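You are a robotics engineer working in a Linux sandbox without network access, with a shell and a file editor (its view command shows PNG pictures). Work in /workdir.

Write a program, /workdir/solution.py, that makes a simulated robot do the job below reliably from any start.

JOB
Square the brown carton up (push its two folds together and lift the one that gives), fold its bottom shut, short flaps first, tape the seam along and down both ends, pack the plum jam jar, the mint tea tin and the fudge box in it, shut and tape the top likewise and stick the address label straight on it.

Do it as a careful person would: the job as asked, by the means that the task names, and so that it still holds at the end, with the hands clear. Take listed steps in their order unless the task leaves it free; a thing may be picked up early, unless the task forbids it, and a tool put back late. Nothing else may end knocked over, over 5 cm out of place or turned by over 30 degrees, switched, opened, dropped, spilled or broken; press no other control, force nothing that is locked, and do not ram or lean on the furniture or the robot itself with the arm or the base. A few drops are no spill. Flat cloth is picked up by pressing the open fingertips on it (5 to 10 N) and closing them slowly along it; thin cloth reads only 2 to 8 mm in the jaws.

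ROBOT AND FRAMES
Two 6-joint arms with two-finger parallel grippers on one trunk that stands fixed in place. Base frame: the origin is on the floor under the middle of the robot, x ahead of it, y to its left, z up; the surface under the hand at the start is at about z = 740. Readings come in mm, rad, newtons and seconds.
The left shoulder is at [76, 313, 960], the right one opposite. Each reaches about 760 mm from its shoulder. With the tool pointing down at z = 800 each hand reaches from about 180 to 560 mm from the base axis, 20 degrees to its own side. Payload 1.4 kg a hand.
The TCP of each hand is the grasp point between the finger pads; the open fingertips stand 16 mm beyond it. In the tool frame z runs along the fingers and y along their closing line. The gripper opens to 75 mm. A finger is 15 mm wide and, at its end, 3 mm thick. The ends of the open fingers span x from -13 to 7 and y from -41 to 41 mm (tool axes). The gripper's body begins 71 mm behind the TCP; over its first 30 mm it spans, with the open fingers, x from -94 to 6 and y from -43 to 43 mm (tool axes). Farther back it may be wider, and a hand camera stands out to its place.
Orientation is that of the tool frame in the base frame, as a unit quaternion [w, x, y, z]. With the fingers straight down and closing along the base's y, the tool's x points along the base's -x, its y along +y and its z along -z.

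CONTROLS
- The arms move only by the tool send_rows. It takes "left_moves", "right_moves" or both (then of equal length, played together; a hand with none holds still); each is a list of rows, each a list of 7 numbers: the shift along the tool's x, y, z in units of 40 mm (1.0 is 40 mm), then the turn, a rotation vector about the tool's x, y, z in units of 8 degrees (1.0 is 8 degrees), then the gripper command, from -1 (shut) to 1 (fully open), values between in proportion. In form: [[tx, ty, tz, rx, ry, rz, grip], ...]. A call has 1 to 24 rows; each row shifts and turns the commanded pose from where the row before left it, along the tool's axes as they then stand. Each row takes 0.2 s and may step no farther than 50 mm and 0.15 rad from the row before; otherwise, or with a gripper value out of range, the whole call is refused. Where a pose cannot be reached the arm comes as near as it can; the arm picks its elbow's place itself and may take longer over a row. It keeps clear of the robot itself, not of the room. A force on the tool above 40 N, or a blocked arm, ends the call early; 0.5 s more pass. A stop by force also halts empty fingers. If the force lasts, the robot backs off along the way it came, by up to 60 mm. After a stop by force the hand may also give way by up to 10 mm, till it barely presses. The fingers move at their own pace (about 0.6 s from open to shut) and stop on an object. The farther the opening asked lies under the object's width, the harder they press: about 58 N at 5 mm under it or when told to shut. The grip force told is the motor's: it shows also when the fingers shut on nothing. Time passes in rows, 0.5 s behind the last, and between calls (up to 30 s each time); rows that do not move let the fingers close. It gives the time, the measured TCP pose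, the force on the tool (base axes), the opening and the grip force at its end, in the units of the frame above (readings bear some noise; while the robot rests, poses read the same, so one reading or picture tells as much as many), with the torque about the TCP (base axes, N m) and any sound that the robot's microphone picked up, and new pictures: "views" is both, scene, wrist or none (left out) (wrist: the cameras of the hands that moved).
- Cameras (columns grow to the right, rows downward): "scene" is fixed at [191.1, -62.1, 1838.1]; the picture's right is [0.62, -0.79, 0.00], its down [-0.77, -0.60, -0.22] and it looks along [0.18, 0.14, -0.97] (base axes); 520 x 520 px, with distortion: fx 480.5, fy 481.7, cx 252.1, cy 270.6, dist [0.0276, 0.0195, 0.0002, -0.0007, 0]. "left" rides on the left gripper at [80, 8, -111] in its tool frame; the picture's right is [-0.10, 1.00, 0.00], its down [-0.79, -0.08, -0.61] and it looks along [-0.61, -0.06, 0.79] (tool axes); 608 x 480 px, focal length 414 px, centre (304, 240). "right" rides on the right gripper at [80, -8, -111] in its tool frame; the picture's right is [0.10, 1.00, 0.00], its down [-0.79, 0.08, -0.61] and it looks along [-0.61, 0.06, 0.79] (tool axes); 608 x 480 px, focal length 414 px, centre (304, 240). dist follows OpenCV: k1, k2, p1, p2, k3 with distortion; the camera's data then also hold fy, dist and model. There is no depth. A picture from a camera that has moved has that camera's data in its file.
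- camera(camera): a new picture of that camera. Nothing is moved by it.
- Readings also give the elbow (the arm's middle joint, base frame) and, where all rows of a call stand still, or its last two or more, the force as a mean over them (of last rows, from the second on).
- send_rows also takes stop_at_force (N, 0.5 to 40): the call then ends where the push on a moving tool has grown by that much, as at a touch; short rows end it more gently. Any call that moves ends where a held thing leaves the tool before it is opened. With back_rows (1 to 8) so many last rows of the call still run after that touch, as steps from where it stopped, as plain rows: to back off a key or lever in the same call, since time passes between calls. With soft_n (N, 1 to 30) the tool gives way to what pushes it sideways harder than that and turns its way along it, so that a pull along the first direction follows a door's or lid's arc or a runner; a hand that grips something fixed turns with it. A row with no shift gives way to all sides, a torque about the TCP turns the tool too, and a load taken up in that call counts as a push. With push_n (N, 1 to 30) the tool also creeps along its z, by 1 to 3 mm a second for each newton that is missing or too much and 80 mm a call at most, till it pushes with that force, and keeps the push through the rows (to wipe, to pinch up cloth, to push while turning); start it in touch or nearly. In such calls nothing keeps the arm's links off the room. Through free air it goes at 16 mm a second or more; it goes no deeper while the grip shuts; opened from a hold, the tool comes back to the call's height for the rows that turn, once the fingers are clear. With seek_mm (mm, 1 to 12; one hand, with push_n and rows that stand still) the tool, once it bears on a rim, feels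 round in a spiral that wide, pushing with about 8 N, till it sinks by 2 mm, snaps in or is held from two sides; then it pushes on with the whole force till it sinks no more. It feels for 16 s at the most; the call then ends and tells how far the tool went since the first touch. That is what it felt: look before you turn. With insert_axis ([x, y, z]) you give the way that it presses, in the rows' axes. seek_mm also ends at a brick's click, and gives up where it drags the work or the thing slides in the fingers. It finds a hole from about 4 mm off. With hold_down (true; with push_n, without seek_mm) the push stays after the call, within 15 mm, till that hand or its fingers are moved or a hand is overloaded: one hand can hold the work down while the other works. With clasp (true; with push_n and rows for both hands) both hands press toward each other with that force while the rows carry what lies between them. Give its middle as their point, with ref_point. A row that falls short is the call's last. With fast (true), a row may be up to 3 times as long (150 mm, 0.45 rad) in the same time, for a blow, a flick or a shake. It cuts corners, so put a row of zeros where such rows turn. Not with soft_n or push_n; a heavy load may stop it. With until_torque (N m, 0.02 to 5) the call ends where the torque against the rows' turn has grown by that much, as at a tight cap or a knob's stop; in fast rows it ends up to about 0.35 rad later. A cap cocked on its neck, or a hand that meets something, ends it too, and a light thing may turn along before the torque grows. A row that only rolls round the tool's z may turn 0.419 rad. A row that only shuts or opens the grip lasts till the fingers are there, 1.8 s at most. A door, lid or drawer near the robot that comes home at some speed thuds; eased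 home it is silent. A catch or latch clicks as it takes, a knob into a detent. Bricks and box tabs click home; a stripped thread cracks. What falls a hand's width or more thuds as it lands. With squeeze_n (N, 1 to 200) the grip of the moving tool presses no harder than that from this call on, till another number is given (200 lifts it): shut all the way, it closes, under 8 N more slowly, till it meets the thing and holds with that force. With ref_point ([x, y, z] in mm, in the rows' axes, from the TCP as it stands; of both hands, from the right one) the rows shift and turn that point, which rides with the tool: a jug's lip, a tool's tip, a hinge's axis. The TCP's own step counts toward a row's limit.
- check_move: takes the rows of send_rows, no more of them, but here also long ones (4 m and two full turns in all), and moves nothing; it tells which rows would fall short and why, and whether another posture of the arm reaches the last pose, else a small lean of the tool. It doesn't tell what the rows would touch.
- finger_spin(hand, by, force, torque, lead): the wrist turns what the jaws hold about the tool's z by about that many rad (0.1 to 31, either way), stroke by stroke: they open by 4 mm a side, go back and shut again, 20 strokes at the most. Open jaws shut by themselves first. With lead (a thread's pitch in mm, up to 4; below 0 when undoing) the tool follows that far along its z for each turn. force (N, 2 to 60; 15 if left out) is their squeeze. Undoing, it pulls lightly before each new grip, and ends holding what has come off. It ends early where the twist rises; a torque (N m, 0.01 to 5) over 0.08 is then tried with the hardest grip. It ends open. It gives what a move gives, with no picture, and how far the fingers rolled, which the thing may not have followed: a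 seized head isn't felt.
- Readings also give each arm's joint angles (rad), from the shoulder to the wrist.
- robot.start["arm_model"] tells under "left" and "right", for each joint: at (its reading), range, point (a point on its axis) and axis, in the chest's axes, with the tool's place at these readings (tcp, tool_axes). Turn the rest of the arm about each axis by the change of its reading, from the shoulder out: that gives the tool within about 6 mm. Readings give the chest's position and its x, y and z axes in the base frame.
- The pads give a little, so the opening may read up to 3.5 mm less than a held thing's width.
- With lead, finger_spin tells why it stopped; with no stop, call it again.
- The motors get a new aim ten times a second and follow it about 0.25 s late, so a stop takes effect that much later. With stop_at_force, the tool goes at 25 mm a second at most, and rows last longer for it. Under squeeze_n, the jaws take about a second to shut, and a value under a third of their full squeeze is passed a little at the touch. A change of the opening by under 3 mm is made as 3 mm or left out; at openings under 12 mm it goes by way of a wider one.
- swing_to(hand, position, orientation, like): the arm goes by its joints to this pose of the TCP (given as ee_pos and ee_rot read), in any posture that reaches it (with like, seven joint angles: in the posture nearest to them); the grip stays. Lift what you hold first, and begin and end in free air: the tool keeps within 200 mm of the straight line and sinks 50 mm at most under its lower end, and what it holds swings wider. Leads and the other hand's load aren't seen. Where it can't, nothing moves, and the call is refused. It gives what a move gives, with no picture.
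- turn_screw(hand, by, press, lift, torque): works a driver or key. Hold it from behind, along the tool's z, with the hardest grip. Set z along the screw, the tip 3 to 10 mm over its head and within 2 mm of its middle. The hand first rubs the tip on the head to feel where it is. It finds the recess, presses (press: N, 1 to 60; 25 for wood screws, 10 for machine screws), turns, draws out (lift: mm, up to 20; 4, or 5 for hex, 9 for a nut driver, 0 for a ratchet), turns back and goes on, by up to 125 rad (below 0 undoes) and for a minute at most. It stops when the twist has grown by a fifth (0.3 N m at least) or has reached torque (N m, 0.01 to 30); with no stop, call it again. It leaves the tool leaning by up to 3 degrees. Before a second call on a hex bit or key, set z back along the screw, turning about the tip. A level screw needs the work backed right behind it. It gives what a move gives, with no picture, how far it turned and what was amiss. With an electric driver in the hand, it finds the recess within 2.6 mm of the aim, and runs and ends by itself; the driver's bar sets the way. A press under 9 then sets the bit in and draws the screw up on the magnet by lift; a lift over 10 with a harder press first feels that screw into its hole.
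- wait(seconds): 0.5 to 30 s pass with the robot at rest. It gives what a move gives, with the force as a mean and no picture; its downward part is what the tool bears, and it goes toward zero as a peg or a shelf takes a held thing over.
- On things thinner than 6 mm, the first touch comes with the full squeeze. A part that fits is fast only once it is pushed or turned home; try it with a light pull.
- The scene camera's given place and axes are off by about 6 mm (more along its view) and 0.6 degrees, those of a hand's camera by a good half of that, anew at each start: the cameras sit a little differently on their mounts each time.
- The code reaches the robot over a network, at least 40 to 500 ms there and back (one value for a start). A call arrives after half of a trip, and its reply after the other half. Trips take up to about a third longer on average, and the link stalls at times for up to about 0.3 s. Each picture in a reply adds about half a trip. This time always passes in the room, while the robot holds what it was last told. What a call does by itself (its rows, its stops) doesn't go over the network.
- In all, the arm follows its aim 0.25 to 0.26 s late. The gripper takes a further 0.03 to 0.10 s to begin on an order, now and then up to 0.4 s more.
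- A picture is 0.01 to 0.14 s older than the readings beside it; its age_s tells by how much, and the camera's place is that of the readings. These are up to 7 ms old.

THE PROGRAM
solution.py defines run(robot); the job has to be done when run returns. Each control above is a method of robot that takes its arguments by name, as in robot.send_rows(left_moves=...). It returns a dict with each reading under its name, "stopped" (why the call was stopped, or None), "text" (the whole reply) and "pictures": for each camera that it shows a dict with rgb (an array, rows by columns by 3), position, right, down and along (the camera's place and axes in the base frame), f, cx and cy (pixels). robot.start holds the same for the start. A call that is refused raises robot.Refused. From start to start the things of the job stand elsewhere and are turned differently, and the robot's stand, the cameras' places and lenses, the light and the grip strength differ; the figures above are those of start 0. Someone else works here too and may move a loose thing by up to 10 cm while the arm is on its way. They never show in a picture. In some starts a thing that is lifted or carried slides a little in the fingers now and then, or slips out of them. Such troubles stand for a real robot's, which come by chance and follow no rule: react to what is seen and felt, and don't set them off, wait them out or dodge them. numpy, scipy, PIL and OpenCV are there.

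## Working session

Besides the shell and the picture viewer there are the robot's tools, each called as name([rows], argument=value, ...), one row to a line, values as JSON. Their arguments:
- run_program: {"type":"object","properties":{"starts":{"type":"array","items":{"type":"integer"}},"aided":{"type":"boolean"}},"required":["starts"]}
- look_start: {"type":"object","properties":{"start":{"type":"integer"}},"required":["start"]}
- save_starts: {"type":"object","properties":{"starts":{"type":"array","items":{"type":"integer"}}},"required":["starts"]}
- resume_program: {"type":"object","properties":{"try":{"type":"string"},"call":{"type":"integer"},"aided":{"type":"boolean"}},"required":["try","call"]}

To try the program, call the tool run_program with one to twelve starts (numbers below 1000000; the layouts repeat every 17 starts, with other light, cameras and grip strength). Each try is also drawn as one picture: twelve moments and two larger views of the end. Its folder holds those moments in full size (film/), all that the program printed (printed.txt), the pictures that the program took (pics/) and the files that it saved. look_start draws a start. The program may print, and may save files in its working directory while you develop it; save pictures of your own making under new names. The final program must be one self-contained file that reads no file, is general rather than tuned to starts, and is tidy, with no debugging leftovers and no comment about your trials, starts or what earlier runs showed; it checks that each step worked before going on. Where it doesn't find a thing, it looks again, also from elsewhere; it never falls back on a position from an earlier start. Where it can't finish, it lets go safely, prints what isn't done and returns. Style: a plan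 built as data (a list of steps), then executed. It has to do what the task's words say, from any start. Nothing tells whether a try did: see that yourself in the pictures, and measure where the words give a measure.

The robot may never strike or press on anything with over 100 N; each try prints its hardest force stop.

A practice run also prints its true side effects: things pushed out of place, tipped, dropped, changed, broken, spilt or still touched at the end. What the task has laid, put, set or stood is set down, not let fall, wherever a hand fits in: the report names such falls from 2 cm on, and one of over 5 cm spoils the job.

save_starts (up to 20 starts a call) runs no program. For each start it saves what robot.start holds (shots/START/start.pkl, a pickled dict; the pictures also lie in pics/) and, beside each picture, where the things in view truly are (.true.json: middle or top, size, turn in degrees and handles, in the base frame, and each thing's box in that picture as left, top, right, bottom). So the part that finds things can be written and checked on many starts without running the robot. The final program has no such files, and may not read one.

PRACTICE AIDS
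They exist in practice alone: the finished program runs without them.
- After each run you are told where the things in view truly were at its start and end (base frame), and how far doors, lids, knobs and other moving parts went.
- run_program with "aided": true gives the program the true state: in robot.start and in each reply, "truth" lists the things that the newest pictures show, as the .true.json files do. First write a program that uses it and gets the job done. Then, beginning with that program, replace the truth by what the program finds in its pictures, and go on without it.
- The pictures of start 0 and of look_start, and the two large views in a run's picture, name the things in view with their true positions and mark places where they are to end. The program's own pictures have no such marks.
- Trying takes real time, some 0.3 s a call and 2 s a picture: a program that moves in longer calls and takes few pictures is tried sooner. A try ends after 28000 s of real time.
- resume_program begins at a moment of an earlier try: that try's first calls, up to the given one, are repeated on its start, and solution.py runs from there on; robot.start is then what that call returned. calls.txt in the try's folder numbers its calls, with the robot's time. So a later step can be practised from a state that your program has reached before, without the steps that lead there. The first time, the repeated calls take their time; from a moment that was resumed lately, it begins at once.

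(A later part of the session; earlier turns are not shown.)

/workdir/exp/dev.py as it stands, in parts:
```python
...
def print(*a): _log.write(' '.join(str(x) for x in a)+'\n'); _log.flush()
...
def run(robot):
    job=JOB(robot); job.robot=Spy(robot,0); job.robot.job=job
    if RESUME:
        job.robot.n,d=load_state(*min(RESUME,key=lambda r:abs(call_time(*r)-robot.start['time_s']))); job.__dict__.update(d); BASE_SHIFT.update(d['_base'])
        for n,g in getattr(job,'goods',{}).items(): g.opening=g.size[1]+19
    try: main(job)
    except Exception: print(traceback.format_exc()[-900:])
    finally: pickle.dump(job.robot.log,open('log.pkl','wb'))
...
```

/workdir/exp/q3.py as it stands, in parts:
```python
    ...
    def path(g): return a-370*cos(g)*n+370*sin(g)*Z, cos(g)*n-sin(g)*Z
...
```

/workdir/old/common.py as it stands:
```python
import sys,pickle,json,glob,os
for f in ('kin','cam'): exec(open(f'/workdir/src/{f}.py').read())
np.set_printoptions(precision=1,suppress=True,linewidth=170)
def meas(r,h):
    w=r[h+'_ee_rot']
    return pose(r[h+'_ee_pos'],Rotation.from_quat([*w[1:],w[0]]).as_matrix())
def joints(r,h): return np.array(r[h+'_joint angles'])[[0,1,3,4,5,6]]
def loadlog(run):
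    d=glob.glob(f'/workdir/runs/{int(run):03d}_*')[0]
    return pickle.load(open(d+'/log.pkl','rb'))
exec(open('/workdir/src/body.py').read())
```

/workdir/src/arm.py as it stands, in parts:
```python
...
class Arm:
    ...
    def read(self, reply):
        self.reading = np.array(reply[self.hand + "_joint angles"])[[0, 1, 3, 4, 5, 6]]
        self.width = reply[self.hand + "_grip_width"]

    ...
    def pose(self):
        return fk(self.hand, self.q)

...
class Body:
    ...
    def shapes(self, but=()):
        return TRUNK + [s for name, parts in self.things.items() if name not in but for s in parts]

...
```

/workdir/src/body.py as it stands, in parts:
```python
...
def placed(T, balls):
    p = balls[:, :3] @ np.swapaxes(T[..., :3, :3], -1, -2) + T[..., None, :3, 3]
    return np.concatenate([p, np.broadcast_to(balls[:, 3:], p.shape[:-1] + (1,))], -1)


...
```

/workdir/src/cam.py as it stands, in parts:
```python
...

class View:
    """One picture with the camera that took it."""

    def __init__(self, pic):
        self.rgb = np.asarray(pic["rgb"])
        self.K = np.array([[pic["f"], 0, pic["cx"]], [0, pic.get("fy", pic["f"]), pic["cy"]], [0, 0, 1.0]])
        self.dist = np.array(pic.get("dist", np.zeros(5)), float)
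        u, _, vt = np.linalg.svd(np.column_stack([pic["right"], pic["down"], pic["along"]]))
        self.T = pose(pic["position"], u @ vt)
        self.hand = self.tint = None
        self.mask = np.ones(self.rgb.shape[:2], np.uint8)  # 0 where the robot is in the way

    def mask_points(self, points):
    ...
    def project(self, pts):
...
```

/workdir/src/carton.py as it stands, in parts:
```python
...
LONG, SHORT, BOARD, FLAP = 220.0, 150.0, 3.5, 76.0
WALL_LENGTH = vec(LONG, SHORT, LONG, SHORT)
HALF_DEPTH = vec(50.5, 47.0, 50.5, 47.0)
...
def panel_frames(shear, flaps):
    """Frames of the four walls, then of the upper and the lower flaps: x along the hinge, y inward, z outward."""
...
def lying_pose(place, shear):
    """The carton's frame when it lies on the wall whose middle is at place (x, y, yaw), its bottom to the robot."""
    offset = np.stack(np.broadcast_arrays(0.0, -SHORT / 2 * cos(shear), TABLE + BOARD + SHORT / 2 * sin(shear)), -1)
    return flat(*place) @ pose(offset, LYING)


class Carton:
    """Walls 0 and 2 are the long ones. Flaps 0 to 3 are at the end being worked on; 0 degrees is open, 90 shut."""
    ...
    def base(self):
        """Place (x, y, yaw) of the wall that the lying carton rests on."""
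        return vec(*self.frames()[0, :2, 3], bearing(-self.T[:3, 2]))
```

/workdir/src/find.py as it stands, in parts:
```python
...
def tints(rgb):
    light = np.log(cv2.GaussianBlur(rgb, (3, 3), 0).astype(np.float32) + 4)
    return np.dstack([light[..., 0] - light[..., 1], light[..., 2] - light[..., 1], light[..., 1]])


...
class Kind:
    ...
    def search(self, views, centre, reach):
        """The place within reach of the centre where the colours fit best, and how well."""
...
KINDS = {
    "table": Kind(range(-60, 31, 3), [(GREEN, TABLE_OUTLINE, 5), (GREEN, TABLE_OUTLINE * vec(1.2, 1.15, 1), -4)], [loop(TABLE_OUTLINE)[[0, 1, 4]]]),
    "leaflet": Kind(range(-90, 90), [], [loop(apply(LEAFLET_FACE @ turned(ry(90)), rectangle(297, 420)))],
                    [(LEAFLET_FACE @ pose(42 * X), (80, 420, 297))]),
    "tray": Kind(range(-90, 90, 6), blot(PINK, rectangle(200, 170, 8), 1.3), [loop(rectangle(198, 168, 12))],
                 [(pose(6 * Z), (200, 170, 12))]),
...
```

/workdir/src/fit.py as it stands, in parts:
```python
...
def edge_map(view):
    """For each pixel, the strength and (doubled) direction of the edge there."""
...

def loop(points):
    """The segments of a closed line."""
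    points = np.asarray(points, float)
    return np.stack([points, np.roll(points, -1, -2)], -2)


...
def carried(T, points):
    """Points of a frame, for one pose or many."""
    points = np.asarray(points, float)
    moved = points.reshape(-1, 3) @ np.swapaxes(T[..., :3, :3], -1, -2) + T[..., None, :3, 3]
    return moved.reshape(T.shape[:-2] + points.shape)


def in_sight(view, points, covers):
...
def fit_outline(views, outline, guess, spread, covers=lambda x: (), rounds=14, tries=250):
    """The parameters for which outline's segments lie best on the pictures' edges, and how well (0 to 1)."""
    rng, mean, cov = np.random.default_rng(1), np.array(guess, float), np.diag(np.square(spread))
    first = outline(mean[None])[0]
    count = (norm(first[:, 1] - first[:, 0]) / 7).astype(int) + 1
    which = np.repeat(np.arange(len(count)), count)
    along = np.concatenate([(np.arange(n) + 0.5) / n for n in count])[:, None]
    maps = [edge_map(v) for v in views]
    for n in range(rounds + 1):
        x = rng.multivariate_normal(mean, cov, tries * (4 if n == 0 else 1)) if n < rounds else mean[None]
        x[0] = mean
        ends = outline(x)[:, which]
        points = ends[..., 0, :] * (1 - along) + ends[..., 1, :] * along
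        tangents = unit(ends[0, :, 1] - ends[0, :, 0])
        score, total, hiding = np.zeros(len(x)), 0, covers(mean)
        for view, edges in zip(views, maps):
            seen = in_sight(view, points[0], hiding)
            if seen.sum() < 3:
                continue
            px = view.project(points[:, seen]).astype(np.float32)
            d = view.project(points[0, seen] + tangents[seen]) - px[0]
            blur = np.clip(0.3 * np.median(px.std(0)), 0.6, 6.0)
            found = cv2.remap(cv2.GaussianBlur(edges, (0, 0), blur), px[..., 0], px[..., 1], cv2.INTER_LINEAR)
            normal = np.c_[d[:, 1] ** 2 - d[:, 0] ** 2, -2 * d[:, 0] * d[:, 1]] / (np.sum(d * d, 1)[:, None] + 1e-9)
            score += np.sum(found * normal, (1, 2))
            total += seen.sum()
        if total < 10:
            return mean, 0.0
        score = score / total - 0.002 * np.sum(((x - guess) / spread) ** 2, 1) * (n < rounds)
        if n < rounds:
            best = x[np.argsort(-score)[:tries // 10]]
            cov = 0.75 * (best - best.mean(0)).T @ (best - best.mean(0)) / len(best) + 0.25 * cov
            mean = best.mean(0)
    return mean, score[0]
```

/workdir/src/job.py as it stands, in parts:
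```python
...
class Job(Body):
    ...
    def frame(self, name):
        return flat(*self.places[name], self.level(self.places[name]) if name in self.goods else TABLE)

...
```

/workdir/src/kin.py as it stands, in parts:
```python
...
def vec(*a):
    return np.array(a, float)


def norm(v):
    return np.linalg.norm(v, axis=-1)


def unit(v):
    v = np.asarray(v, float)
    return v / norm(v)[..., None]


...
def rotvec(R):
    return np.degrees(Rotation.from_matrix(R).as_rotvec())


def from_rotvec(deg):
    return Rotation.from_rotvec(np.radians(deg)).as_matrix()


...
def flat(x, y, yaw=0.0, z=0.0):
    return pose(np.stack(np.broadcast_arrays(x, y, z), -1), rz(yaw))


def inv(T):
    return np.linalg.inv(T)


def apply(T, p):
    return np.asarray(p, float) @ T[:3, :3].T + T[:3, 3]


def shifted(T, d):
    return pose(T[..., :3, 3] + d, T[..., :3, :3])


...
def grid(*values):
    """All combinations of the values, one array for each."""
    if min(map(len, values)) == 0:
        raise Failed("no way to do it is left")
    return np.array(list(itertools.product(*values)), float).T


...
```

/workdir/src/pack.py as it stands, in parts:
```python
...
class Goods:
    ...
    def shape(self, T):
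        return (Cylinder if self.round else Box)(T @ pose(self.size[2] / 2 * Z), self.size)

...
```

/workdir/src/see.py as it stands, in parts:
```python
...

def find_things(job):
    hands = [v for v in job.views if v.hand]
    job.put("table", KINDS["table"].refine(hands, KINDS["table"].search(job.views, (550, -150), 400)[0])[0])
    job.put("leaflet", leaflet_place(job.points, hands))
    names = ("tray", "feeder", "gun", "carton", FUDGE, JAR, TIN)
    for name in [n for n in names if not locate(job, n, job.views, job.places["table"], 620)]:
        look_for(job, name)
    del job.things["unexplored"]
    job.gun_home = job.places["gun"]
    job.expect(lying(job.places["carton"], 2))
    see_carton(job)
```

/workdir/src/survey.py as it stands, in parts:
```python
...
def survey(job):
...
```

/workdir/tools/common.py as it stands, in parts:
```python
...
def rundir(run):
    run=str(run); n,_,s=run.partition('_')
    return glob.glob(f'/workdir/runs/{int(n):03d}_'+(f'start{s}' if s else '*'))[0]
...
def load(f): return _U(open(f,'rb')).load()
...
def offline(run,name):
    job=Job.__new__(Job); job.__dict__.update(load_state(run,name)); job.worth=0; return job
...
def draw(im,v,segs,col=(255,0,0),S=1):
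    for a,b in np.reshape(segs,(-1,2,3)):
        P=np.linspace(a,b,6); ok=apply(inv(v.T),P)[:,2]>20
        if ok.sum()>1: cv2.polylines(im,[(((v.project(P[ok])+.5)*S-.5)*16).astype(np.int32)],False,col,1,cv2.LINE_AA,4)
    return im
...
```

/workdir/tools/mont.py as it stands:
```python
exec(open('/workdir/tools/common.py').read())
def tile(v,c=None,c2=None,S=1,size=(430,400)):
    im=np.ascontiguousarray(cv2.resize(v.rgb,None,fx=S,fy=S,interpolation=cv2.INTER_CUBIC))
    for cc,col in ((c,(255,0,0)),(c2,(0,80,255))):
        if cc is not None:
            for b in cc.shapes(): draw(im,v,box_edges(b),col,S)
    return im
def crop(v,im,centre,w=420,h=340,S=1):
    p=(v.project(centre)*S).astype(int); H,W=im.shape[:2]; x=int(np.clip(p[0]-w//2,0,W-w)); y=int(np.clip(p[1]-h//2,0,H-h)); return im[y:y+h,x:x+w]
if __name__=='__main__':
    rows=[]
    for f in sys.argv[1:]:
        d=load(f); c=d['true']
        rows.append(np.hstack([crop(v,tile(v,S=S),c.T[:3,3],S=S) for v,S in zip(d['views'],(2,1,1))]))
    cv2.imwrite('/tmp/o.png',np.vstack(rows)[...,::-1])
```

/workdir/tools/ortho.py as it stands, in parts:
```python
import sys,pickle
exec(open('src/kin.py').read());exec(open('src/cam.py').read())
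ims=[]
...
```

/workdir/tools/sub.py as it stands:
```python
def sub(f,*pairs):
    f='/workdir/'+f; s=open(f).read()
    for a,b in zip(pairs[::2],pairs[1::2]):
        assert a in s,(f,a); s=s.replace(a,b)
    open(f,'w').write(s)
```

View /tmp/o.png

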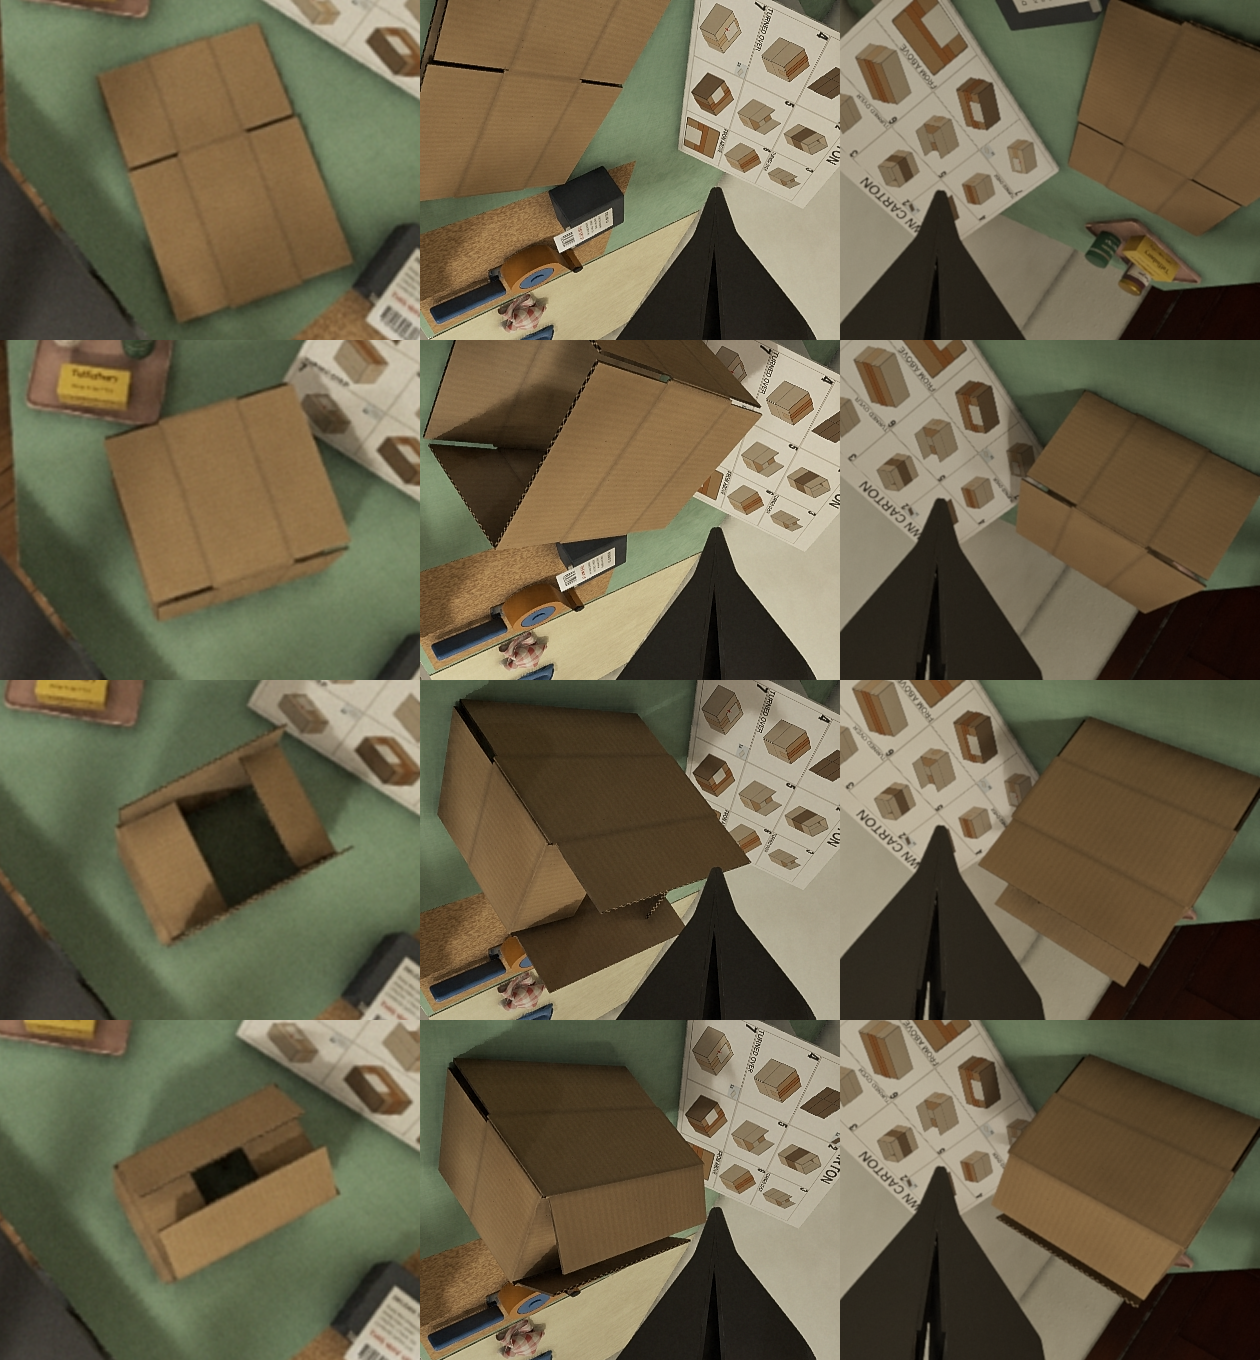

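```bash
cd /workdir; cat src/find.py; sed -n 1,30p src/calib.py
```

```text
# ---------------------------------------------------------------- finding things on the table

# Colours are told against the table's: log(red / green), log(blue / green), log(green).
GREEN, BROWN, PINK, ORANGE = (0, 0, 0), (0.41, -0.15, -0.1), (0.42, 0.02, -0.3), (0.52, -0.4, -0.15)
YELLOW, GOLD, MINT, BLUE = (0.35, -0.56, 0.05), (0.41, -0.6, -0.15), (-0.19, -0.06, -0.43), (-0.17, 0.49, -0.4)
WHITE, SLATE = (0.18, 0.15, 0.35), (0.15, 0.18, -0.75)
COLOUR_SPREAD = np.float32([0.08, 0.1, 0.33])
CELL = 4.0


def tints(rgb):
    light = np.log(cv2.GaussianBlur(rgb, (3, 3), 0).astype(np.float32) + 4)
    return np.dstack([light[..., 0] - light[..., 1], light[..., 2] - light[..., 1], light[..., 1]])


def table_tint(views):
    """The commonest green of one camera's pictures."""
    pixels = np.vstack([tints(v.rgb)[::4, ::4].reshape(-1, 3) for v in views])
    pixels = pixels[(pixels[:, 0] + 0.4 * pixels[:, 1] < -0.12) & (pixels[:, 1] < -0.04) & (pixels[:, 2] > 3.9)]
    if len(pixels) < 200:
        raise Failed("the table is not in sight")
    tint = np.median(pixels, 0)
    for _ in range(6):
        tint = np.median(pixels[norm((pixels - tint) / COLOUR_SPREAD) < 1.2], 0)
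    return tint


def likeness(view, colour):
    off = (tints(view.rgb) - view.tint - np.float32(colour)) / COLOUR_SPREAD
    return np.exp(-0.5 * np.sum(off * off, -1))


def colour_share(views, colour, points):
    """How well the colour fits at a grid of points, trusting steep looks most."""
    total, weights = 0, 0.03
    for view in views:
        rays = unit(points - view.T[:3, 3])
        weight = view.sample(points, view.mask.astype(np.float32)) * rays[..., 2] ** 2 * (rays @ view.T[:3, 2] > 0.5)
        total, weights = total + weight * view.sample(points, likeness(view, colour)), weights + weight
    return np.float32(total / weights)


class Kind:
    """How a thing looks in its frame: level patches of colour with their weights, its edges, and its bulk."""

    def __init__(self, yaws, patches, edges, solids=(), shape=Box):
        self.yaws, self.patches, self.edges = yaws, patches, np.vstack(edges)
        self.solids, self.shape = solids, shape

    def shapes(self, F):
        return [self.shape(F @ T, size) for T, size in self.solids]

    def search(self, views, centre, reach):
        """The place within reach of the centre where the colours fit best, and how well."""
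        size = int(max(norm(polygon[:, :2]).max() for _, polygon, _ in self.patches) / CELL) + 2
        axis = CELL * np.arange(-size - int(reach / CELL), size + int(reach / CELL) + 1)
        ground = np.stack(np.broadcast_arrays(centre[0] + axis[:, None], centre[1] + axis, TABLE), -1)
        layers = {(colour, polygon[0, 2]) for colour, polygon, _ in self.patches}
        shares = {(colour, z): colour_share(views, colour, ground + z * Z) for colour, z in layers}
        found = []
        for yaw in self.yaws:
            score = 0
            for colour, polygon, weight in self.patches:
                corners = (polygon @ rz(yaw).T)[:, 1::-1] / CELL + size
                kernel = cv2.fillPoly(np.zeros((2 * size + 1,) * 2, np.float32), [(corners * 16).astype(np.int32)], 1, shift=4)
                score = score + cv2.filter2D(shares[colour, polygon[0, 2]], -1, weight * kernel / kernel.sum())[size:-size, size:-size]
            i, j = np.unravel_index(score.argmax(), score.shape)
            found.append((vec(*ground[i + size, j + size, :2], yaw), score[i, j]))
        return max(found, key=lambda option: option[1])

    def refine(self, views, place, level=TABLE, spread=7.0):
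        turn = 0.6 * spread if len(self.yaws) > 1 else 1e-3
        return fit_outline(views, lambda x: carried(flat(*x.T, level), self.edges), place, (spread, spread, turn),
                           lambda x: self.shapes(flat(*x, level)), rounds=10, tries=100)


def blot(colour, polygon, rim=1.5):
    """A patch of a colour that does not go on round it."""
    middle = polygon.mean(0)
    return [(colour, polygon, 1 + 1 / (rim**2 - 1)), (colour, middle + rim * (polygon - middle), -1 - 1 / (rim**2 - 1))]


def cuboid(a, b, low, high, centre=(0, 0, 0)):
    foot, top = rectangle(a, b, low) + centre, rectangle(a, b, high) + centre
    return np.vstack([loop(foot), loop(top), np.stack([foot, top], 1)])


def round_kind(colour, width, height):
    return Kind((0,), blot(colour, circle(width / 2, height + 3), 1.7), [loop(circle(width / 2, height))],
                [(pose(height / 2 * Z), (width, width, height))], Cylinder)


TABLE_OUTLINE = np.array([(-400, 210, 0), (-170, 610, 0), (425, 610, 0), (425, -610, 0), (-400, -610, 0)], float)
LEAFLET_FACE = pose(132 * Z, ry(27))
HANDLE, HUB, TAPE_ROLL = rectangle(128, 23, 42) + 5 * X, circle(37.6, 54) + ROLL, circle(54.5, 54, 26) + ROLL
LABEL_OUTLINE = rectangle(*LABEL, 75) + LABEL[0] / 2 * X
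FLAT_CARTON = rectangle(2 * FLAP_END, LONG + SHORT + 2 * BOARD, 10) - SHORT / 2 * Y
KINDS = {
    "table": Kind(range(-60, 31, 3), [(GREEN, TABLE_OUTLINE, 5), (GREEN, TABLE_OUTLINE * vec(1.2, 1.15, 1), -4)], [loop(TABLE_OUTLINE)[[0, 1, 4]]]),
    "leaflet": Kind(range(-90, 90), [], [loop(apply(LEAFLET_FACE @ turned(ry(90)), rectangle(297, 420)))],
                    [(LEAFLET_FACE @ pose(42 * X), (80, 420, 297))]),
    "tray": Kind(range(-90, 90, 6), blot(PINK, rectangle(200, 170, 8), 1.3), [loop(rectangle(198, 168, 12))],
                 [(pose(6 * Z), (200, 170, 12))]),
    "feeder": Kind(range(-75, 46, 5), blot(WHITE, LABEL_OUTLINE, 1.35) + [(SLATE, rectangle(120, 120, 75) + 84 * X, 1)],
                   [loop(LABEL_OUTLINE)], [(pose((83, 0, 37)), (118, 120, 74))]),
    "gun": Kind(range(-90, 135, 5), [(BLUE, HANDLE, 0.6), (BLUE, HUB, 0.6), (BLUE, TAPE_ROLL, -0.3), (ORANGE, TAPE_ROLL, 0.4)],
                [loop(HANDLE), loop(HUB), loop(TAPE_ROLL), loop(circle(12, 54, 10) + ROLLER)]),
    "carton": Kind(range(-75, 46, 3), blot(BROWN, FLAT_CARTON, 1.25), [loop(FLAT_CARTON)]),
    FUDGE: Kind(range(-90, 90, 6), blot(YELLOW, rectangle(100, 45, 43)), [cuboid(100, 45, 0, 40)], [(pose(20 * Z), (100, 45, 40))]),
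    JAR: round_kind(GOLD, 54, 68),
    TIN: round_kind(MINT, 51, 70),
}


def leaflet_place(points, views):
    """The leaflet's stand is the one slanting plane on which many of the pictures' shared points lie."""
    points = points[(points[:, 2] > TABLE + 85) & (points[:, 2] < TABLE + 270) & (norm(points[:, :2]) < 1100)]
    yaws = np.arange(-80.0, 41)
    local = np.einsum("nj,kji->kni", points - (TABLE + LEAFLET_FACE[2, 3]) * Z, rz(yaws) @ LEAFLET_FACE[:3, :3])
    counts = np.array([np.histogram(depths, np.arange(200, 1100, 6))[0] for depths in local[..., 0]])
    if counts.max() < 15:
        raise Failed("the leaflet is not in sight")
    k, n = np.unravel_index(counts.argmax(), counts.shape)
    depth = 203 + 6 * n
    across = np.percentile(local[k, abs(local[k, :, 0] - depth) < 7, 1], (2, 98)).mean()
    return KINDS["leaflet"].refine(views, vec(*(rz(yaws[k]) @ vec(depth / cos(27), across, 0))[:2], yaws[k]), spread=12)[0]

# ---------------------------------------------------------------- self-calibration

SEEN_TIPS = np.array([[6.0, -39.4, 16.0], [6.0, 39.6, 16.0]])
DOUBT = [0.6, 0.5, 0.5, 3, 3, 3, 3, 3, 4, 0.3, 0.3, 0.3, 3, 3, 4]  # joints, camera place and turn, arm's place
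PLAY = 0.13


def feature_tracks(views):
    """Rows of (point, view, column, row) for spots that show in several pictures."""
    sift, found = cv2.SIFT_create(1800, contrastThreshold=0.015), []
    for view in views:
        keys, d = sift.detectAndCompute(cv2.cvtColor(view.rgb, cv2.COLOR_RGB2GRAY), view.mask)
        d = np.zeros((0, 128), np.float32) if d is None else d
        found.append((np.reshape([k.pt for k in keys], (-1, 2)) - 0.25, np.sqrt(d / d.sum(1, keepdims=True))))
    parent = {}

    def root(a):
        while parent.setdefault(a, a) != a:
            a = parent[a]
        return a

    for i, j in itertools.combinations(range(len(views)), 2):
        if min(len(found[i][0]), len(found[j][0])) < 12:
            continue
        ra, rb = unit(views[i].rays(found[i][0])), unit(views[j].rays(found[j][0]))
        planes = unit(np.cross(ra, views[j].T[:3, 3] - views[i].T[:3, 3]))
        d = np.where(np.abs(planes @ rb.T) < 0.14, 1 - found[i][1] @ found[j][1].T, 1.0)
        best, two = d.argmin(1), np.partition(d, 1, axis=1)
        a = np.nonzero((two[:, 0] < 0.62 * two[:, 1]) & (d.argmin(0)[best] == np.arange(len(d))))[0]
```

```bash
cd /workdir; cat > /tmp/a.py <<'E'
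exec(open('/workdir/tools/mont.py').read().split("if __name__")[0])
def sil(v,c):
    m=np.zeros(v.rgb.shape[:2],np.uint8)
    for b in c.shapes():
        P=apply(b.T,grid((-1,1),(-1,1),(-1,1)).T*b.half); cv2.fillConvexPoly(m,cv2.convexHull(v.project(P).astype(np.int32)),1)
    return m
np.set_printoptions(precision=2)
for s in (102,103,104,105,106,107,110,111,112,114,116):
    o=[]
    for k in range(3):
        A=[]
        for f in sorted(glob.glob(f'runs/091_start{s}/data/*carton.pkl'))[::2]:
            d=load(f); v=d['views'][k]; m=cv2.erode(sil(v,d['true']),np.ones((15,15)))&v.mask
            A.append((tints(v.rgb)-v.tint)[m>0][::20])
        A=np.vstack(A); o.append(' '.join(str(np.percentile(A[:,j],(5,50,95))) for j in (0,1,2)))
    print(s,' | '.join(o[:2]))
E
OMP_NUM_THREADS=1 python3 /tmp/a.py
```

```text
102 [0.36 0.38 0.4 ] [-0.2  -0.15 -0.12] [-0.48 -0.25 -0.08] | [0.35 0.37 0.39] [-0.19 -0.15 -0.13] [-0.41 -0.13  0.02]
103 [0.36 0.38 0.4 ] [-0.18 -0.14 -0.1 ] [-0.56 -0.18 -0.07] | [0.35 0.37 0.4 ] [-0.19 -0.15 -0.09] [-0.58 -0.17 -0.02]
104 [0.35 0.37 0.39] [-0.16 -0.14 -0.11] [-0.55 -0.15 -0.04] | [0.34 0.36 0.39] [-0.18 -0.15 -0.09] [-0.57 -0.19  0.05]
105 [0.33 0.38 0.51] [-0.53 -0.15 -0.07] [-1.7  -0.25 -0.04] | [0.33 0.37 0.44] [-0.29 -0.18 -0.1 ] [-1.02 -0.64 -0.05]
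106 [0.35 0.38 0.52] [-0.69 -0.14 -0.09] [-1.59 -0.2  -0.01] | [0.33 0.36 0.44] [-0.28 -0.16 -0.08] [-0.95 -0.4   0.04]
107 [0.35 0.39 0.53] [-0.41 -0.14 -0.09] [-1.61 -0.29 -0.09] | [0.33 0.36 0.44] [-0.27 -0.15 -0.1 ] [-0.99 -0.59 -0.05]
110 [0.38 0.39 0.4 ] [-0.18 -0.15 -0.12] [-0.31 -0.15 -0.09] | [0.35 0.37 0.39] [-0.16 -0.14 -0.11] [-0.25 -0.06  0.  ]
111 [0.37 0.38 0.4 ] [-0.18 -0.15 -0.12] [-0.52 -0.13 -0.05] | [0.34 0.37 0.39] [-0.17 -0.14 -0.08] [-0.51 -0.11  0.01]
112 [0.34 0.37 0.51] [-0.56 -0.16 -0.1 ] [-1.61 -0.23 -0.04] | [0.32 0.35 0.42] [-0.28 -0.17 -0.12] [-1.03 -0.53 -0.13]
114 [0.36 0.38 0.39] [-0.15 -0.14 -0.12] [-0.41 -0.12 -0.05] | [0.35 0.37 0.39] [-0.17 -0.14 -0.11] [-0.53 -0.16  0.03]
116 [0.34 0.36 0.39] [-0.19 -0.15 -0.12] [-0.49 -0.08  0.03] | [0.34 0.36 0.39] [-0.17 -0.14 -0.1 ] [-0.42 -0.09  0.09]
```

```bash
cd /workdir; cat > src/watch.py <<'E'

# ---------------------------------------------------------------- watching the carton

PANEL_CORNERS = np.array([[(-a, 0, low), (-a, 0, high), (a, 0, high), (a, 0, low)] for a, low, high in
                          [*zip(WALL_LENGTH / 2 + 2, -HALF_DEPTH, HALF_DEPTH), *((a / 2 - BOARD, 0, FLAP) for a in np.tile(WALL_LENGTH, 2))]])
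FLAP_ANGLES = np.arange(-30.0, 106, 3)


def brownness(view):
    """For each pixel, from -1 to 1, whether it shows board, which is redder in the shade."""
    red, blue, light = np.moveaxis(tints(view.rgb) - view.tint, -1, 0)
    shade = np.clip(-0.7 - light, 0, 1)
    off = np.hypot((red - 0.37 - 0.1 * shade) / (0.07 + 0.1 * shade), (blue + 0.15 + 0.3 * shade) / (0.09 + 0.3 * shade))
    return np.float32(np.tanh(2 * (1.5 - off)) * view.mask)


class CartonFit:
    """The carton in its pictures. It keeps to the side that it stands on; free are x, y, yaw, shear and the upper flaps."""

    def __init__(self, views, carton):
        self.views, self.given, self.lies = views, carton, abs(carton.T[2, 1]) > 0.5
        self.start = np.r_[carton.base() if self.lies else (*carton.T[:2, 3], 0), carton.shear, carton.flaps[:4]]
        self.browns = [cv2.resize(brownness(v), None, fx=0.25, fy=0.25, interpolation=cv2.INTER_AREA) for v in views]

    def parts(self, x):
        x = np.moveaxis(x, -1, 0)
        T = lying_pose(x[:3], x[3]) if self.lies else flat(*x[:3]) @ shifted(self.given.T, -self.given.T[:3, 3] * (1, 1, 0))
        return T, x[3], np.stack(np.broadcast_arrays(*x[4:], *self.given.flaps[4:]), -1)

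    def carton(self, x):
        return Carton(*self.parts(x))

    def corners(self, x, depth=BOARD):
        T, shear, flaps = self.parts(x)
        frames = T[..., None, :, :] @ panel_frames(shear, flaps)
        return (PANEL_CORNERS - depth * Y) @ np.swapaxes(frames[..., :3, :3], -1, -2) + frames[..., None, :3, 3]

    def outline(self, x):
        outer, inner = loop(self.corners(x)), loop(self.corners(x, 0))
        return np.concatenate([e.reshape(len(x), -1, 2, 3) for e in (outer[:, :4], outer[:, 4:, :3], inner[:, 4:, :3])], 1)

    def cover(self, x):
        """How much brown the carton covers in the pictures, less what it covers of other colours, in dm2."""
        corners, score = self.corners(x, BOARD / 2), np.zeros(len(x))
        for view, brown in zip(self.views, self.browns):
            scale = (4 * norm(self.given.T[:3, 3] - view.T[:3, 3]) / view.K[0, 0] / 100) ** 2
            for n, panels in enumerate(((view.project(corners) - 1.5) * 4).astype(np.int32)):
                filled = np.zeros_like(brown)
                for panel in panels:
                    cv2.fillConvexPoly(filled, panel, 1, shift=4)
                score[n] += scale * np.vdot(filled, brown)
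        return score

    def by_colour(self, spread, rounds=8, tries=120):
        rng, mean, cov = np.random.default_rng(2), self.start, np.diag(np.square(spread))
        for n in range(rounds):
            x = rng.multivariate_normal(mean, cov, tries * (3 if n == 0 else 1))
            x[0], x[:, 3] = mean, np.maximum(x[:, 3], 2)
            best = x[np.argsort(0.02 * np.sum(((x - self.start) / spread) ** 2, 1) - self.cover(x))[:tries // 8]]
            mean, cov = best.mean(0), 0.7 * np.cov(best.T) + 0.3 * cov
        return mean

    def by_edges(self, x, spread, rounds):
        return fit_outline(self.views, self.outline, x, spread, lambda x: self.carton(x).shapes(), rounds, 100)

    def flap_angle(self, x, k):
        """The angle at which a flap's edges show best, where they are in sight."""
        options = np.tile(x, (len(FLAP_ANGLES), 1))
        options[:, 4 + k] = FLAP_ANGLES
        ends = loop(self.corners(options, BOARD / 2))[:, 4 + k, :3]
        along = np.linspace(0.15, 0.95, 8), np.linspace(0.03, 0.97, int(WALL_LENGTH[k] / 8)), np.linspace(0.05, 0.85, 8)
        which, along = np.repeat(range(3), [len(a) for a in along]), np.concatenate(along)[:, None]
        points, tangents = ends[:, which, 0] * (1 - along) + ends[:, which, 1] * along, unit(ends[:, which, 1] - ends[:, which, 0])
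        score = 12 * self.cover(options) - np.minimum(abs(FLAP_ANGLES - self.given.flaps[k]), 20) / 20
        for view in self.views:
            seen = in_sight(view, points.reshape(-1, 3), self.carton(x).shapes(but=(4 + k,))).reshape(points.shape[:2])
            score += np.sum(seen * (edge_strength(view, points, tangents, 1.3) - 0.12), 1)
        return FLAP_ANGLES[score.argmax()]

    def fit(self, reach):
        """The carton as it shows, and how well."""
        free = 1 if self.given.T[2, 2] > 0.9 and self.given.flaps[:4].min() < 80 else 0.05
        x = self.by_colour(vec(reach, reach, reach / 3, 30 if self.lies else 3, *[25 * free] * 4))
        x = self.by_edges(x, vec(4, 4, 2, 3, *[5] * 4), 6)[0]
        for k in (0, 2, 1, 3) if free == 1 else ():
            x[4 + k] = self.flap_angle(x, k)
        x, score = self.by_edges(x, vec(2, 2, 1, 2, *[3] * 4), 8)
        return self.carton(x), score


def see_carton(job): pass
def see_gun_in_hand(job): pass
def see_goods_in_hand(job, hand, goods): pass
E
cat > /tmp/e.py <<'E'
exec(open('/workdir/tools/sub.py').read())
sub('src/fit.py','''def loop(points):''','''def edge_strength(view, points, tangents, blur):
    """How strongly edges run along the tangents at the points (rows by columns)."""
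    if view.edges is None:
        view.edges = edge_map(view)
    px = view.project(points).astype(np.float32)
    d = view.project(points[:len(tangents)] + tangents) - px[:len(tangents)]
    normal = np.stack([d[..., 1] ** 2 - d[..., 0] ** 2, -2 * d[..., 0] * d[..., 1]], -1) / (np.sum(d * d, -1)[..., None] + 1e-9)
    blur = blur or np.clip(0.3 * np.median(px.std(0)), 0.6, 6.0)
    return np.sum(normal * cv2.remap(cv2.GaussianBlur(view.edges, (0, 0), blur), px[..., 0], px[..., 1], cv2.INTER_LINEAR), -1)


def loop(points):''','''    maps = [edge_map(v) for v in views]
''','','''        for view, edges in zip(views, maps):
            seen = in_sight(view, points[0], hiding)
            if seen.sum() < 3:
                continue
            px = view.project(points[:, seen]).astype(np.float32)
            d = view.project(points[0, seen] + tangents[seen]) - px[0]
            blur = np.clip(0.3 * np.median(px.std(0)), 0.6, 6.0)
            found = cv2.remap(cv2.GaussianBlur(edges, (0, 0), blur), px[..., 0], px[..., 1], cv2.INTER_LINEAR)
            normal = np.c_[d[:, 1] ** 2 - d[:, 0] ** 2, -2 * d[:, 0] * d[:, 1]] / (np.sum(d * d, 1)[:, None] + 1e-9)
            score += np.sum(found * normal, (1, 2))
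            total += seen.sum()
''','''        for view in views:
            seen = in_sight(view, points[0], hiding)
            if seen.sum() > 2:
                score += edge_strength(view, points[:, seen], tangents[None, seen], None).sum(1)
                total += seen.sum()
''')
sub('src/cam.py','''class View:
    """One picture with the camera that took it."""
''','''class View:
    """One picture with the camera that took it."""

    hand = tint = edges = None
''','''        self.hand = self.tint = None
''','')
E
python3 /tmp/e.py; cat > /tmp/a.py <<'E'
exec(open('/workdir/tools/mont.py').read().split("if __name__")[0])
rows=[]
for f in [sorted(glob.glob(f'runs/091_start{s}/data/*carton.pkl'))[k] for s,k in ((106,9),(105,16),(112,3))]:
    d=load(f); c=d['true']; print(d['step'],c.T[:3,3],c.flaps)
    rows.append(np.hstack([crop(v,im,c.T[:3,3],420,300) for v in d['views'] for im in [tile(v,c)]]))
    rows.append(np.hstack([crop(v,im,c.T[:3,3],420,300) for v in d['views'] for im in [np.dstack([np.uint8(127+127*brownness(v))]*3)]])[::2])
cv2.imwrite('/tmp/o.png',np.vstack(rows)[...,::-1])
E
OMP_NUM_THREADS=1 python3 /tmp/a.py
```

```text
fold the bottom's far short flap [410.2  48.2 866. ] [-1.4 55.2  0.1 88.1  0.   0.   0.6 -0. ]
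pack the mint tea tin [434.3  64.2 792.4] [ 4.2 -1.2 -9.1 -0.1 90.3 90.  90.3 89.9]
set the carton square [442.7  18.6 801.8] [ 0.  -0.7  1.5  0.1  0.  -0.   0.   0. ]
```

View /tmp/o.png

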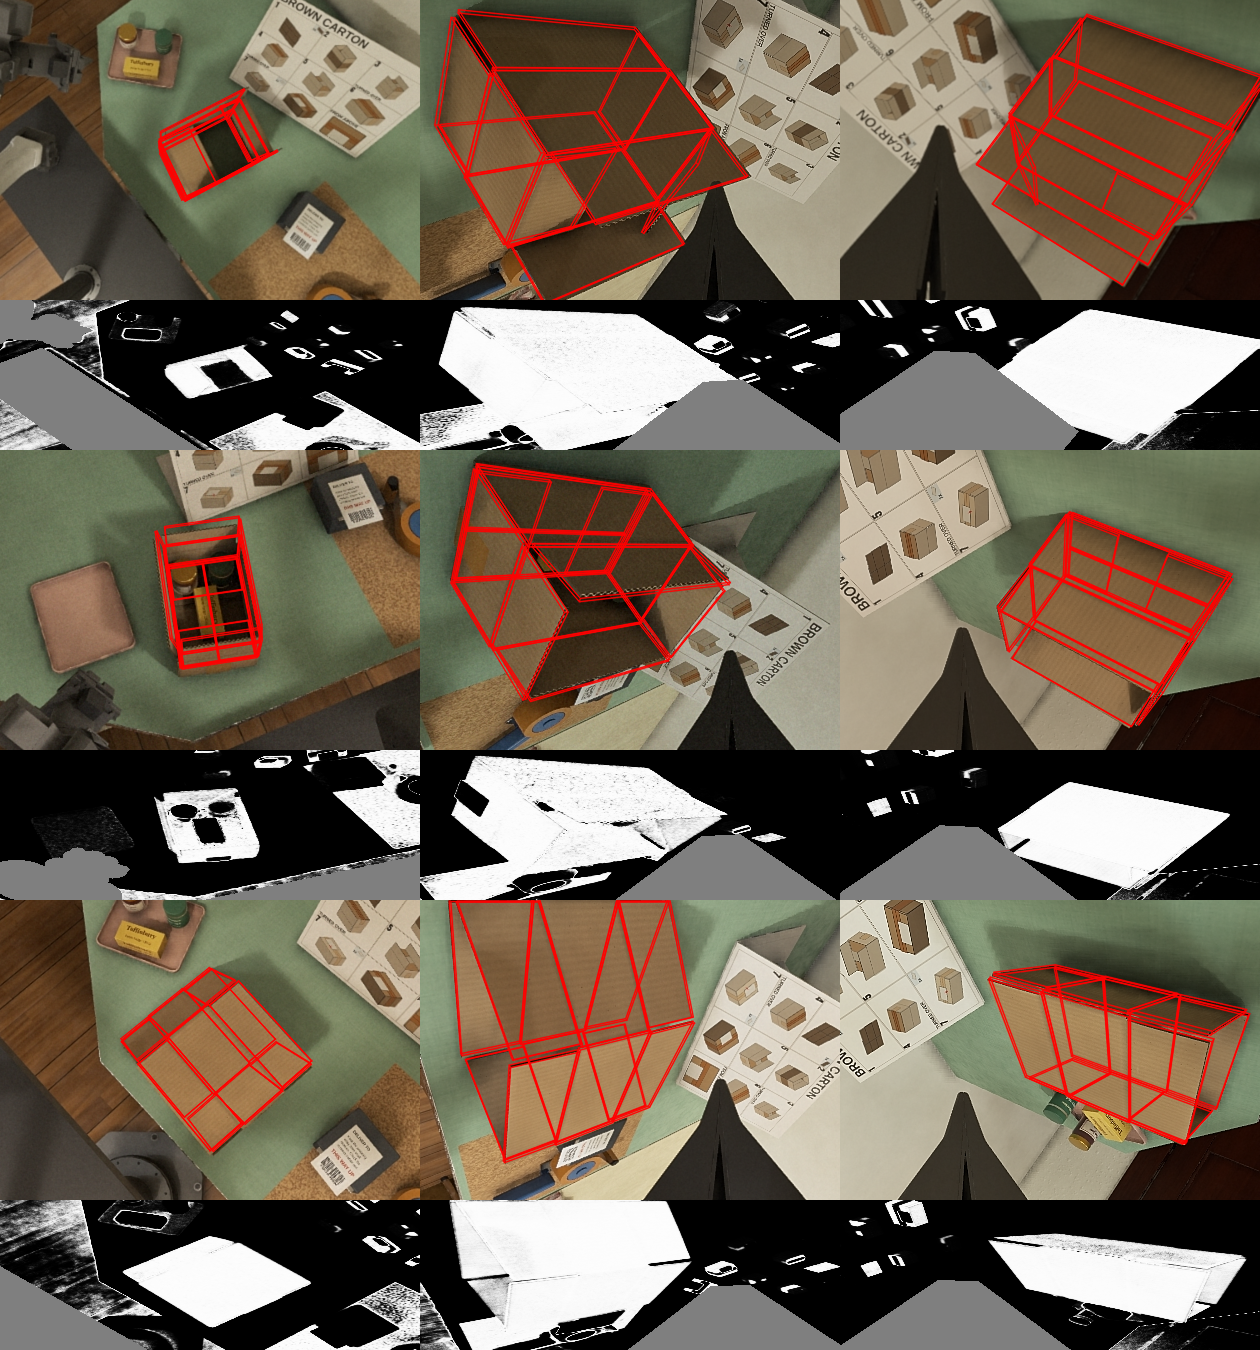

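```bash
cd /workdir; cat > /tmp/e.py <<'E'
exec(open('/workdir/tools/sub.py').read())
sub('src/see.py','''def find_things(job):''','''def scene_error(job, view):
    """How the scene's camera truly sits, from the things that the hands' cameras have placed."""
    edges = np.vstack([apply(job.frame(name), KINDS[name].edges) for name in job.places])

    def error(x):
        return pose(view.T[:3, 3] + x[..., :3], from_rotvec(x[..., 3:])) @ pose(-view.T[:3, 3])

    covers = job.shapes(("table", "label", "gun"))
    return error(fit_outline([view], lambda x: carried(inv(error(x)), edges), np.zeros(6), vec(5, 5, 7, 0.6, 0.6, 0.6), lambda x: covers, 20)[0])


def find_things(job):''','''    job.gun_home = job''','''    job.scene_error = scene_error(job, job.views.pop())
    job.gun_home = job''')
E
python3 /tmp/e.py; cat > tools/ev_carton.py <<'E'
exec(open('/workdir/tools/mont.py').read().split("if __name__")[0])
from multiprocessing import Pool
def scene_E(run):
    f=f'/tmp/E_{run}.pkl'
    if not os.path.exists(f):
        job=offline(run,'2'); d=load(glob.glob(rundir(run)+'/data/*survey.pkl')[0]); job.things.pop('carton')
        pickle.dump(scene_error(job,d['views'][-1]),open(f,'wb'))
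    return pickle.load(open(f,'rb'))
def record(f):
    d=load(f); run=re.search(r'runs/0*(\d+)_start(\d+)',f); d['views'][0].T=scene_E(run[1]+'_'+run[2])@d['views'][0].T; return d
def one(f):
    d=record(f); c=d['true']; t=time.time(); e,s=CartonFit(d['views'],d['expected']).fit(35)
    dp=e.T[:3,3]-c.T[:3,3]; dr=rotvec(e.T[:3,:3]@c.T[:3,:3].T); df=(e.flaps-c.flaps)[:4]
    return f,d['step'],dp,dr,e.shear-c.shear,df,s,time.time()-t,e,c
if __name__=='__main__':
    F=[f for f in sorted(glob.glob(sys.argv[1])) if os.path.exists(os.path.dirname(f)+'/../state_2.pkl')]
    for r in {re.search(r'runs/0*(\d+)_start(\d+)',f).expand(r'\1_\2') for f in F}: scene_E(r)
    R=Pool(2).map(one,F); pickle.dump([r[:8] for r in R],open('/tmp/R.pkl','wb'))
    for f,st,dp,dr,ds,df,s,t,e,c in R:
        if norm(dp)>4 or norm(dr)>2 or abs(ds)>3 or abs(df).max()>7: print(f[14:17],f[23:27],st[-24:].ljust(24),dp,dr,'%.0f'%ds,e.flaps[:4].astype(int),c.flaps[:4].astype(int),'%.2f'%s)
    print(len(R),'pos',np.percentile([norm(r[2]) for r in R],(50,90,100)),'rot',np.percentile([norm(r[3]) for r in R],(50,90,100)),'score',np.percentile([100*r[6] for r in R],(0,10,50,100)),'t',np.mean([r[7] for r in R]))
E
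OMP_NUM_THREADS=1 timeout 570 python3 tools/ev_carton.py 'runs/091*/data/*carton.pkl'
```

```text
104 0049 find the things          [-3.3 -0.1 -2.4] [-0.3 -0.2 -0.2] -2 [-2  0 -2 -1] [0 0 0 0] 0.49
104 0061 flat carton within reach [-4.5  0.4 -2. ] [-0.2  0.2  0.2] -1 [ 0  2 -2 -2] [0 0 0 0] 0.49
104 0092 lift the fold that gives [-4.1  0.2 -1.7] [-0.2 -0.1 -0. ] -1 [ 0  0 -1 -2] [0 0 1 0] 0.48
104 0138 set the carton square    [-3.3  2.1 -0.9] [-0.2 -0.1 -0.1] -1 [ 0  1 -1  0] [0 0 1 0] 0.41
105 0124 and the carton bottom up [ 1.  -0.7  0.3] [0.1 0.  0.3] 0 [ 0  0 -8 -2] [1 0 0 0] 0.32
105 0135 bottom's near short flap [ 0.7 -0.7  0. ] [ 0.  -0.1  0.2] -0 [ 8  0 -3 35] [-1  0  0 37] 0.33
105 0158  bottom's far short flap [ 0.8 -0.6 -0. ] [-0.2 -0.1  0.1] -0 [ 6 26 -6 93] [-1 36  0 88] 0.32
105 0178 bottom's first long flap [0.1 8.4 0.1] [ 0.3  0.1 -1.6] 3 [ 0 36 -6 87] [-1 36  0 88] 0.21
105 0196 bottom's first long flap [ 0.7 -1.8  0.2] [-0.5  0.  -0.1] -0 [45 84  0 96] [45 84  0 88] 0.28
106 0220 ottom's second long flap [-0.4  1.9 -0.1] [0.1 0.2 0.1] -2 [45 84 46 96] [47 84 46 88] 0.38
106 0387 pack the plum jam jar    [-1.1  7.   0. ] [-0.   0.   0.4] -0 [-3  0  4  2] [1 0 0 0] 0.30
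106 0445 he top's near short flap [1.6 0.6 0.1] [0.  0.  0.5] 1 [ 0  3  1 47] [ 1  0  0 54] 0.33
106 0458 he top's near short flap [-2.   4.6  0.1] [ 0.2  0.5 -2. ] 1 [-1  0  3 85] [ 1  0  0 88] 0.33
106 0500 he top's first long flap [-0.9 -0.5 -0.1] [0.3 0.2 0.6] -3 [-1 81 47 90] [-1 55 46 88] 0.35
106 0518 he top's first long flap [-1.  -0.3 -0.1] [-0.   0.   0.7] -3 [-3 81 50 84] [-1 55 49 88] 0.34
106 0536 he top's first long flap [-1.2 -0.3  0. ] [ 0.  -0.   0.6] -3 [-2 81 49 83] [-1 55 49 88] 0.34
107 0113 set the carton square    [-0.5  4.5 -0.3] [-0.  -0.  -0.1] -2 [-3 -3 -1  1] [0 0 1 0] 0.40
107 0129 and the carton bottom up [-0.2  2.   0.2] [-0.  -0.1  0.2] 0 [  0  -2 -11   0] [1 0 0 0] 0.35
107 0164  bottom's far short flap [0.  1.7 0.3] [-0.1 -0.1  0.3] -0 [-2 26  0 91] [-1 54  0 88] 0.37
110 0049 find the things          [-4.  -0.7 -0.6] [0.2 0.1 0. ] 0 [ 2  0 -3  0] [0 0 0 0] 0.44
111 0059 flat carton within reach [-1.1 -0.6  4.7] [-2.6  0.1 -0.1] 0 [-2  3 -1  0] [0 0 0 0] 0.45
112 0193 bottom's first long flap [-0.1  0.   0.1] [ 0.  -0.  -0.3] 1 [ 45   8  -1 102] [47 84  0 88] 0.40
112 0206 ottom's second long flap [0.2 0.7 0.1] [0.4 0.1 0.1] 0 [ 45   8  46 102] [47 86 47 87] 0.42
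112 0442 the top's far short flap [-1. -1.  0.] [0.  0.  0.1] 1 [ 2 53 -1 88] [ 0  0  0 87] 0.39
112 0453 the top's far short flap [-1.5 -0.9 -0. ] [ 0.1 -0.  -0.1] 1 [ 0 59 -1 88] [ 0  0  0 87] 0.39
112 0464 the top's far short flap [-2.  -1.1 -0. ] [-0.   0.1 -0.1] 1 [ 0 59 -1 88] [ 0  0  0 87] 0.37
114 0120 set the carton square    [-4.5 -0.3  0.1] [-0.2  0.1  0.2] 1 [ 0  2 -1 -3] [0 0 1 0] 0.37
114 0128 set the carton square    [-3.9  1.5 -0.2] [-0.1  0.1  0.3] 0 [ 0  3 -1 -4] [0 0 1 0] 0.36
116 0064 flat carton within reach [-0.2  0.5  5.5] [-2.3  0.4  0.1] 1 [ 0  0  0 -1] [0 0 0 0] 0.38
116 0074 flat carton within reach [-0.2  0.6  4.7] [-2.4 -0.3  0.8] 0 [-1 -3  3 -2] [0 0 0 0] 0.36
116 0092 lift the fold that gives [-1.2  0.9  5.8] [-2.5 -0.3  0.3] 1 [-1  2  2 -1] [0 0 0 0] 0.37
131 pos [2.  4.1 8.4] rot [0.3 0.6 2.6] score [21.4 32.8 38.  49. ] t 0.8459561216922207
```

```bash
cd /workdir; cat > tools/show_carton.py <<'E'
exec(open('/workdir/tools/ev_carton.py').read().split("if __name__=='__main__':\n    F")[0])
rows=[]
for a in sys.argv[2:]:
    s,n=a.split('/'); f=glob.glob(f'runs/{int(sys.argv[1]):03d}_start{s}/data/{int(n):04d}_carton.pkl')[0]; r=one(f); d=record(f); e,c=r[-2:]; ims=[]
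    for v,S in zip(d['views'],(3,1,1)):
        im=tile(v,S=S); m=cv2.resize(v.mask,None,fx=S,fy=S,interpolation=0); im[m==0]=im[m==0]*0.7+40
        for cc,col in ((c,(0,255,0)),(e,(255,0,0))):
            F=CartonFit.__new__(CartonFit); fr=cc.frames(); C=(PANEL_CORNERS-BOARD/2*Y)@np.swapaxes(fr[:,:3,:3],1,2)+fr[:,None,:3,3]
            draw(im,v,loop(C)[4:8,1],col,S); draw(im,v,loop(C)[:4,[0]],col,S)
        ims.append(crop(v,im,c.T[:3,3]+40*Z,460,400,S))
    rows.append(np.hstack(ims))
cv2.imwrite('/tmp/o.png',np.vstack(rows)[...,::-1])
E
OMP_NUM_THREADS=1 python3 tools/show_carton.py 91 105/178 107/164 112/193
```

```text
(no output)
```

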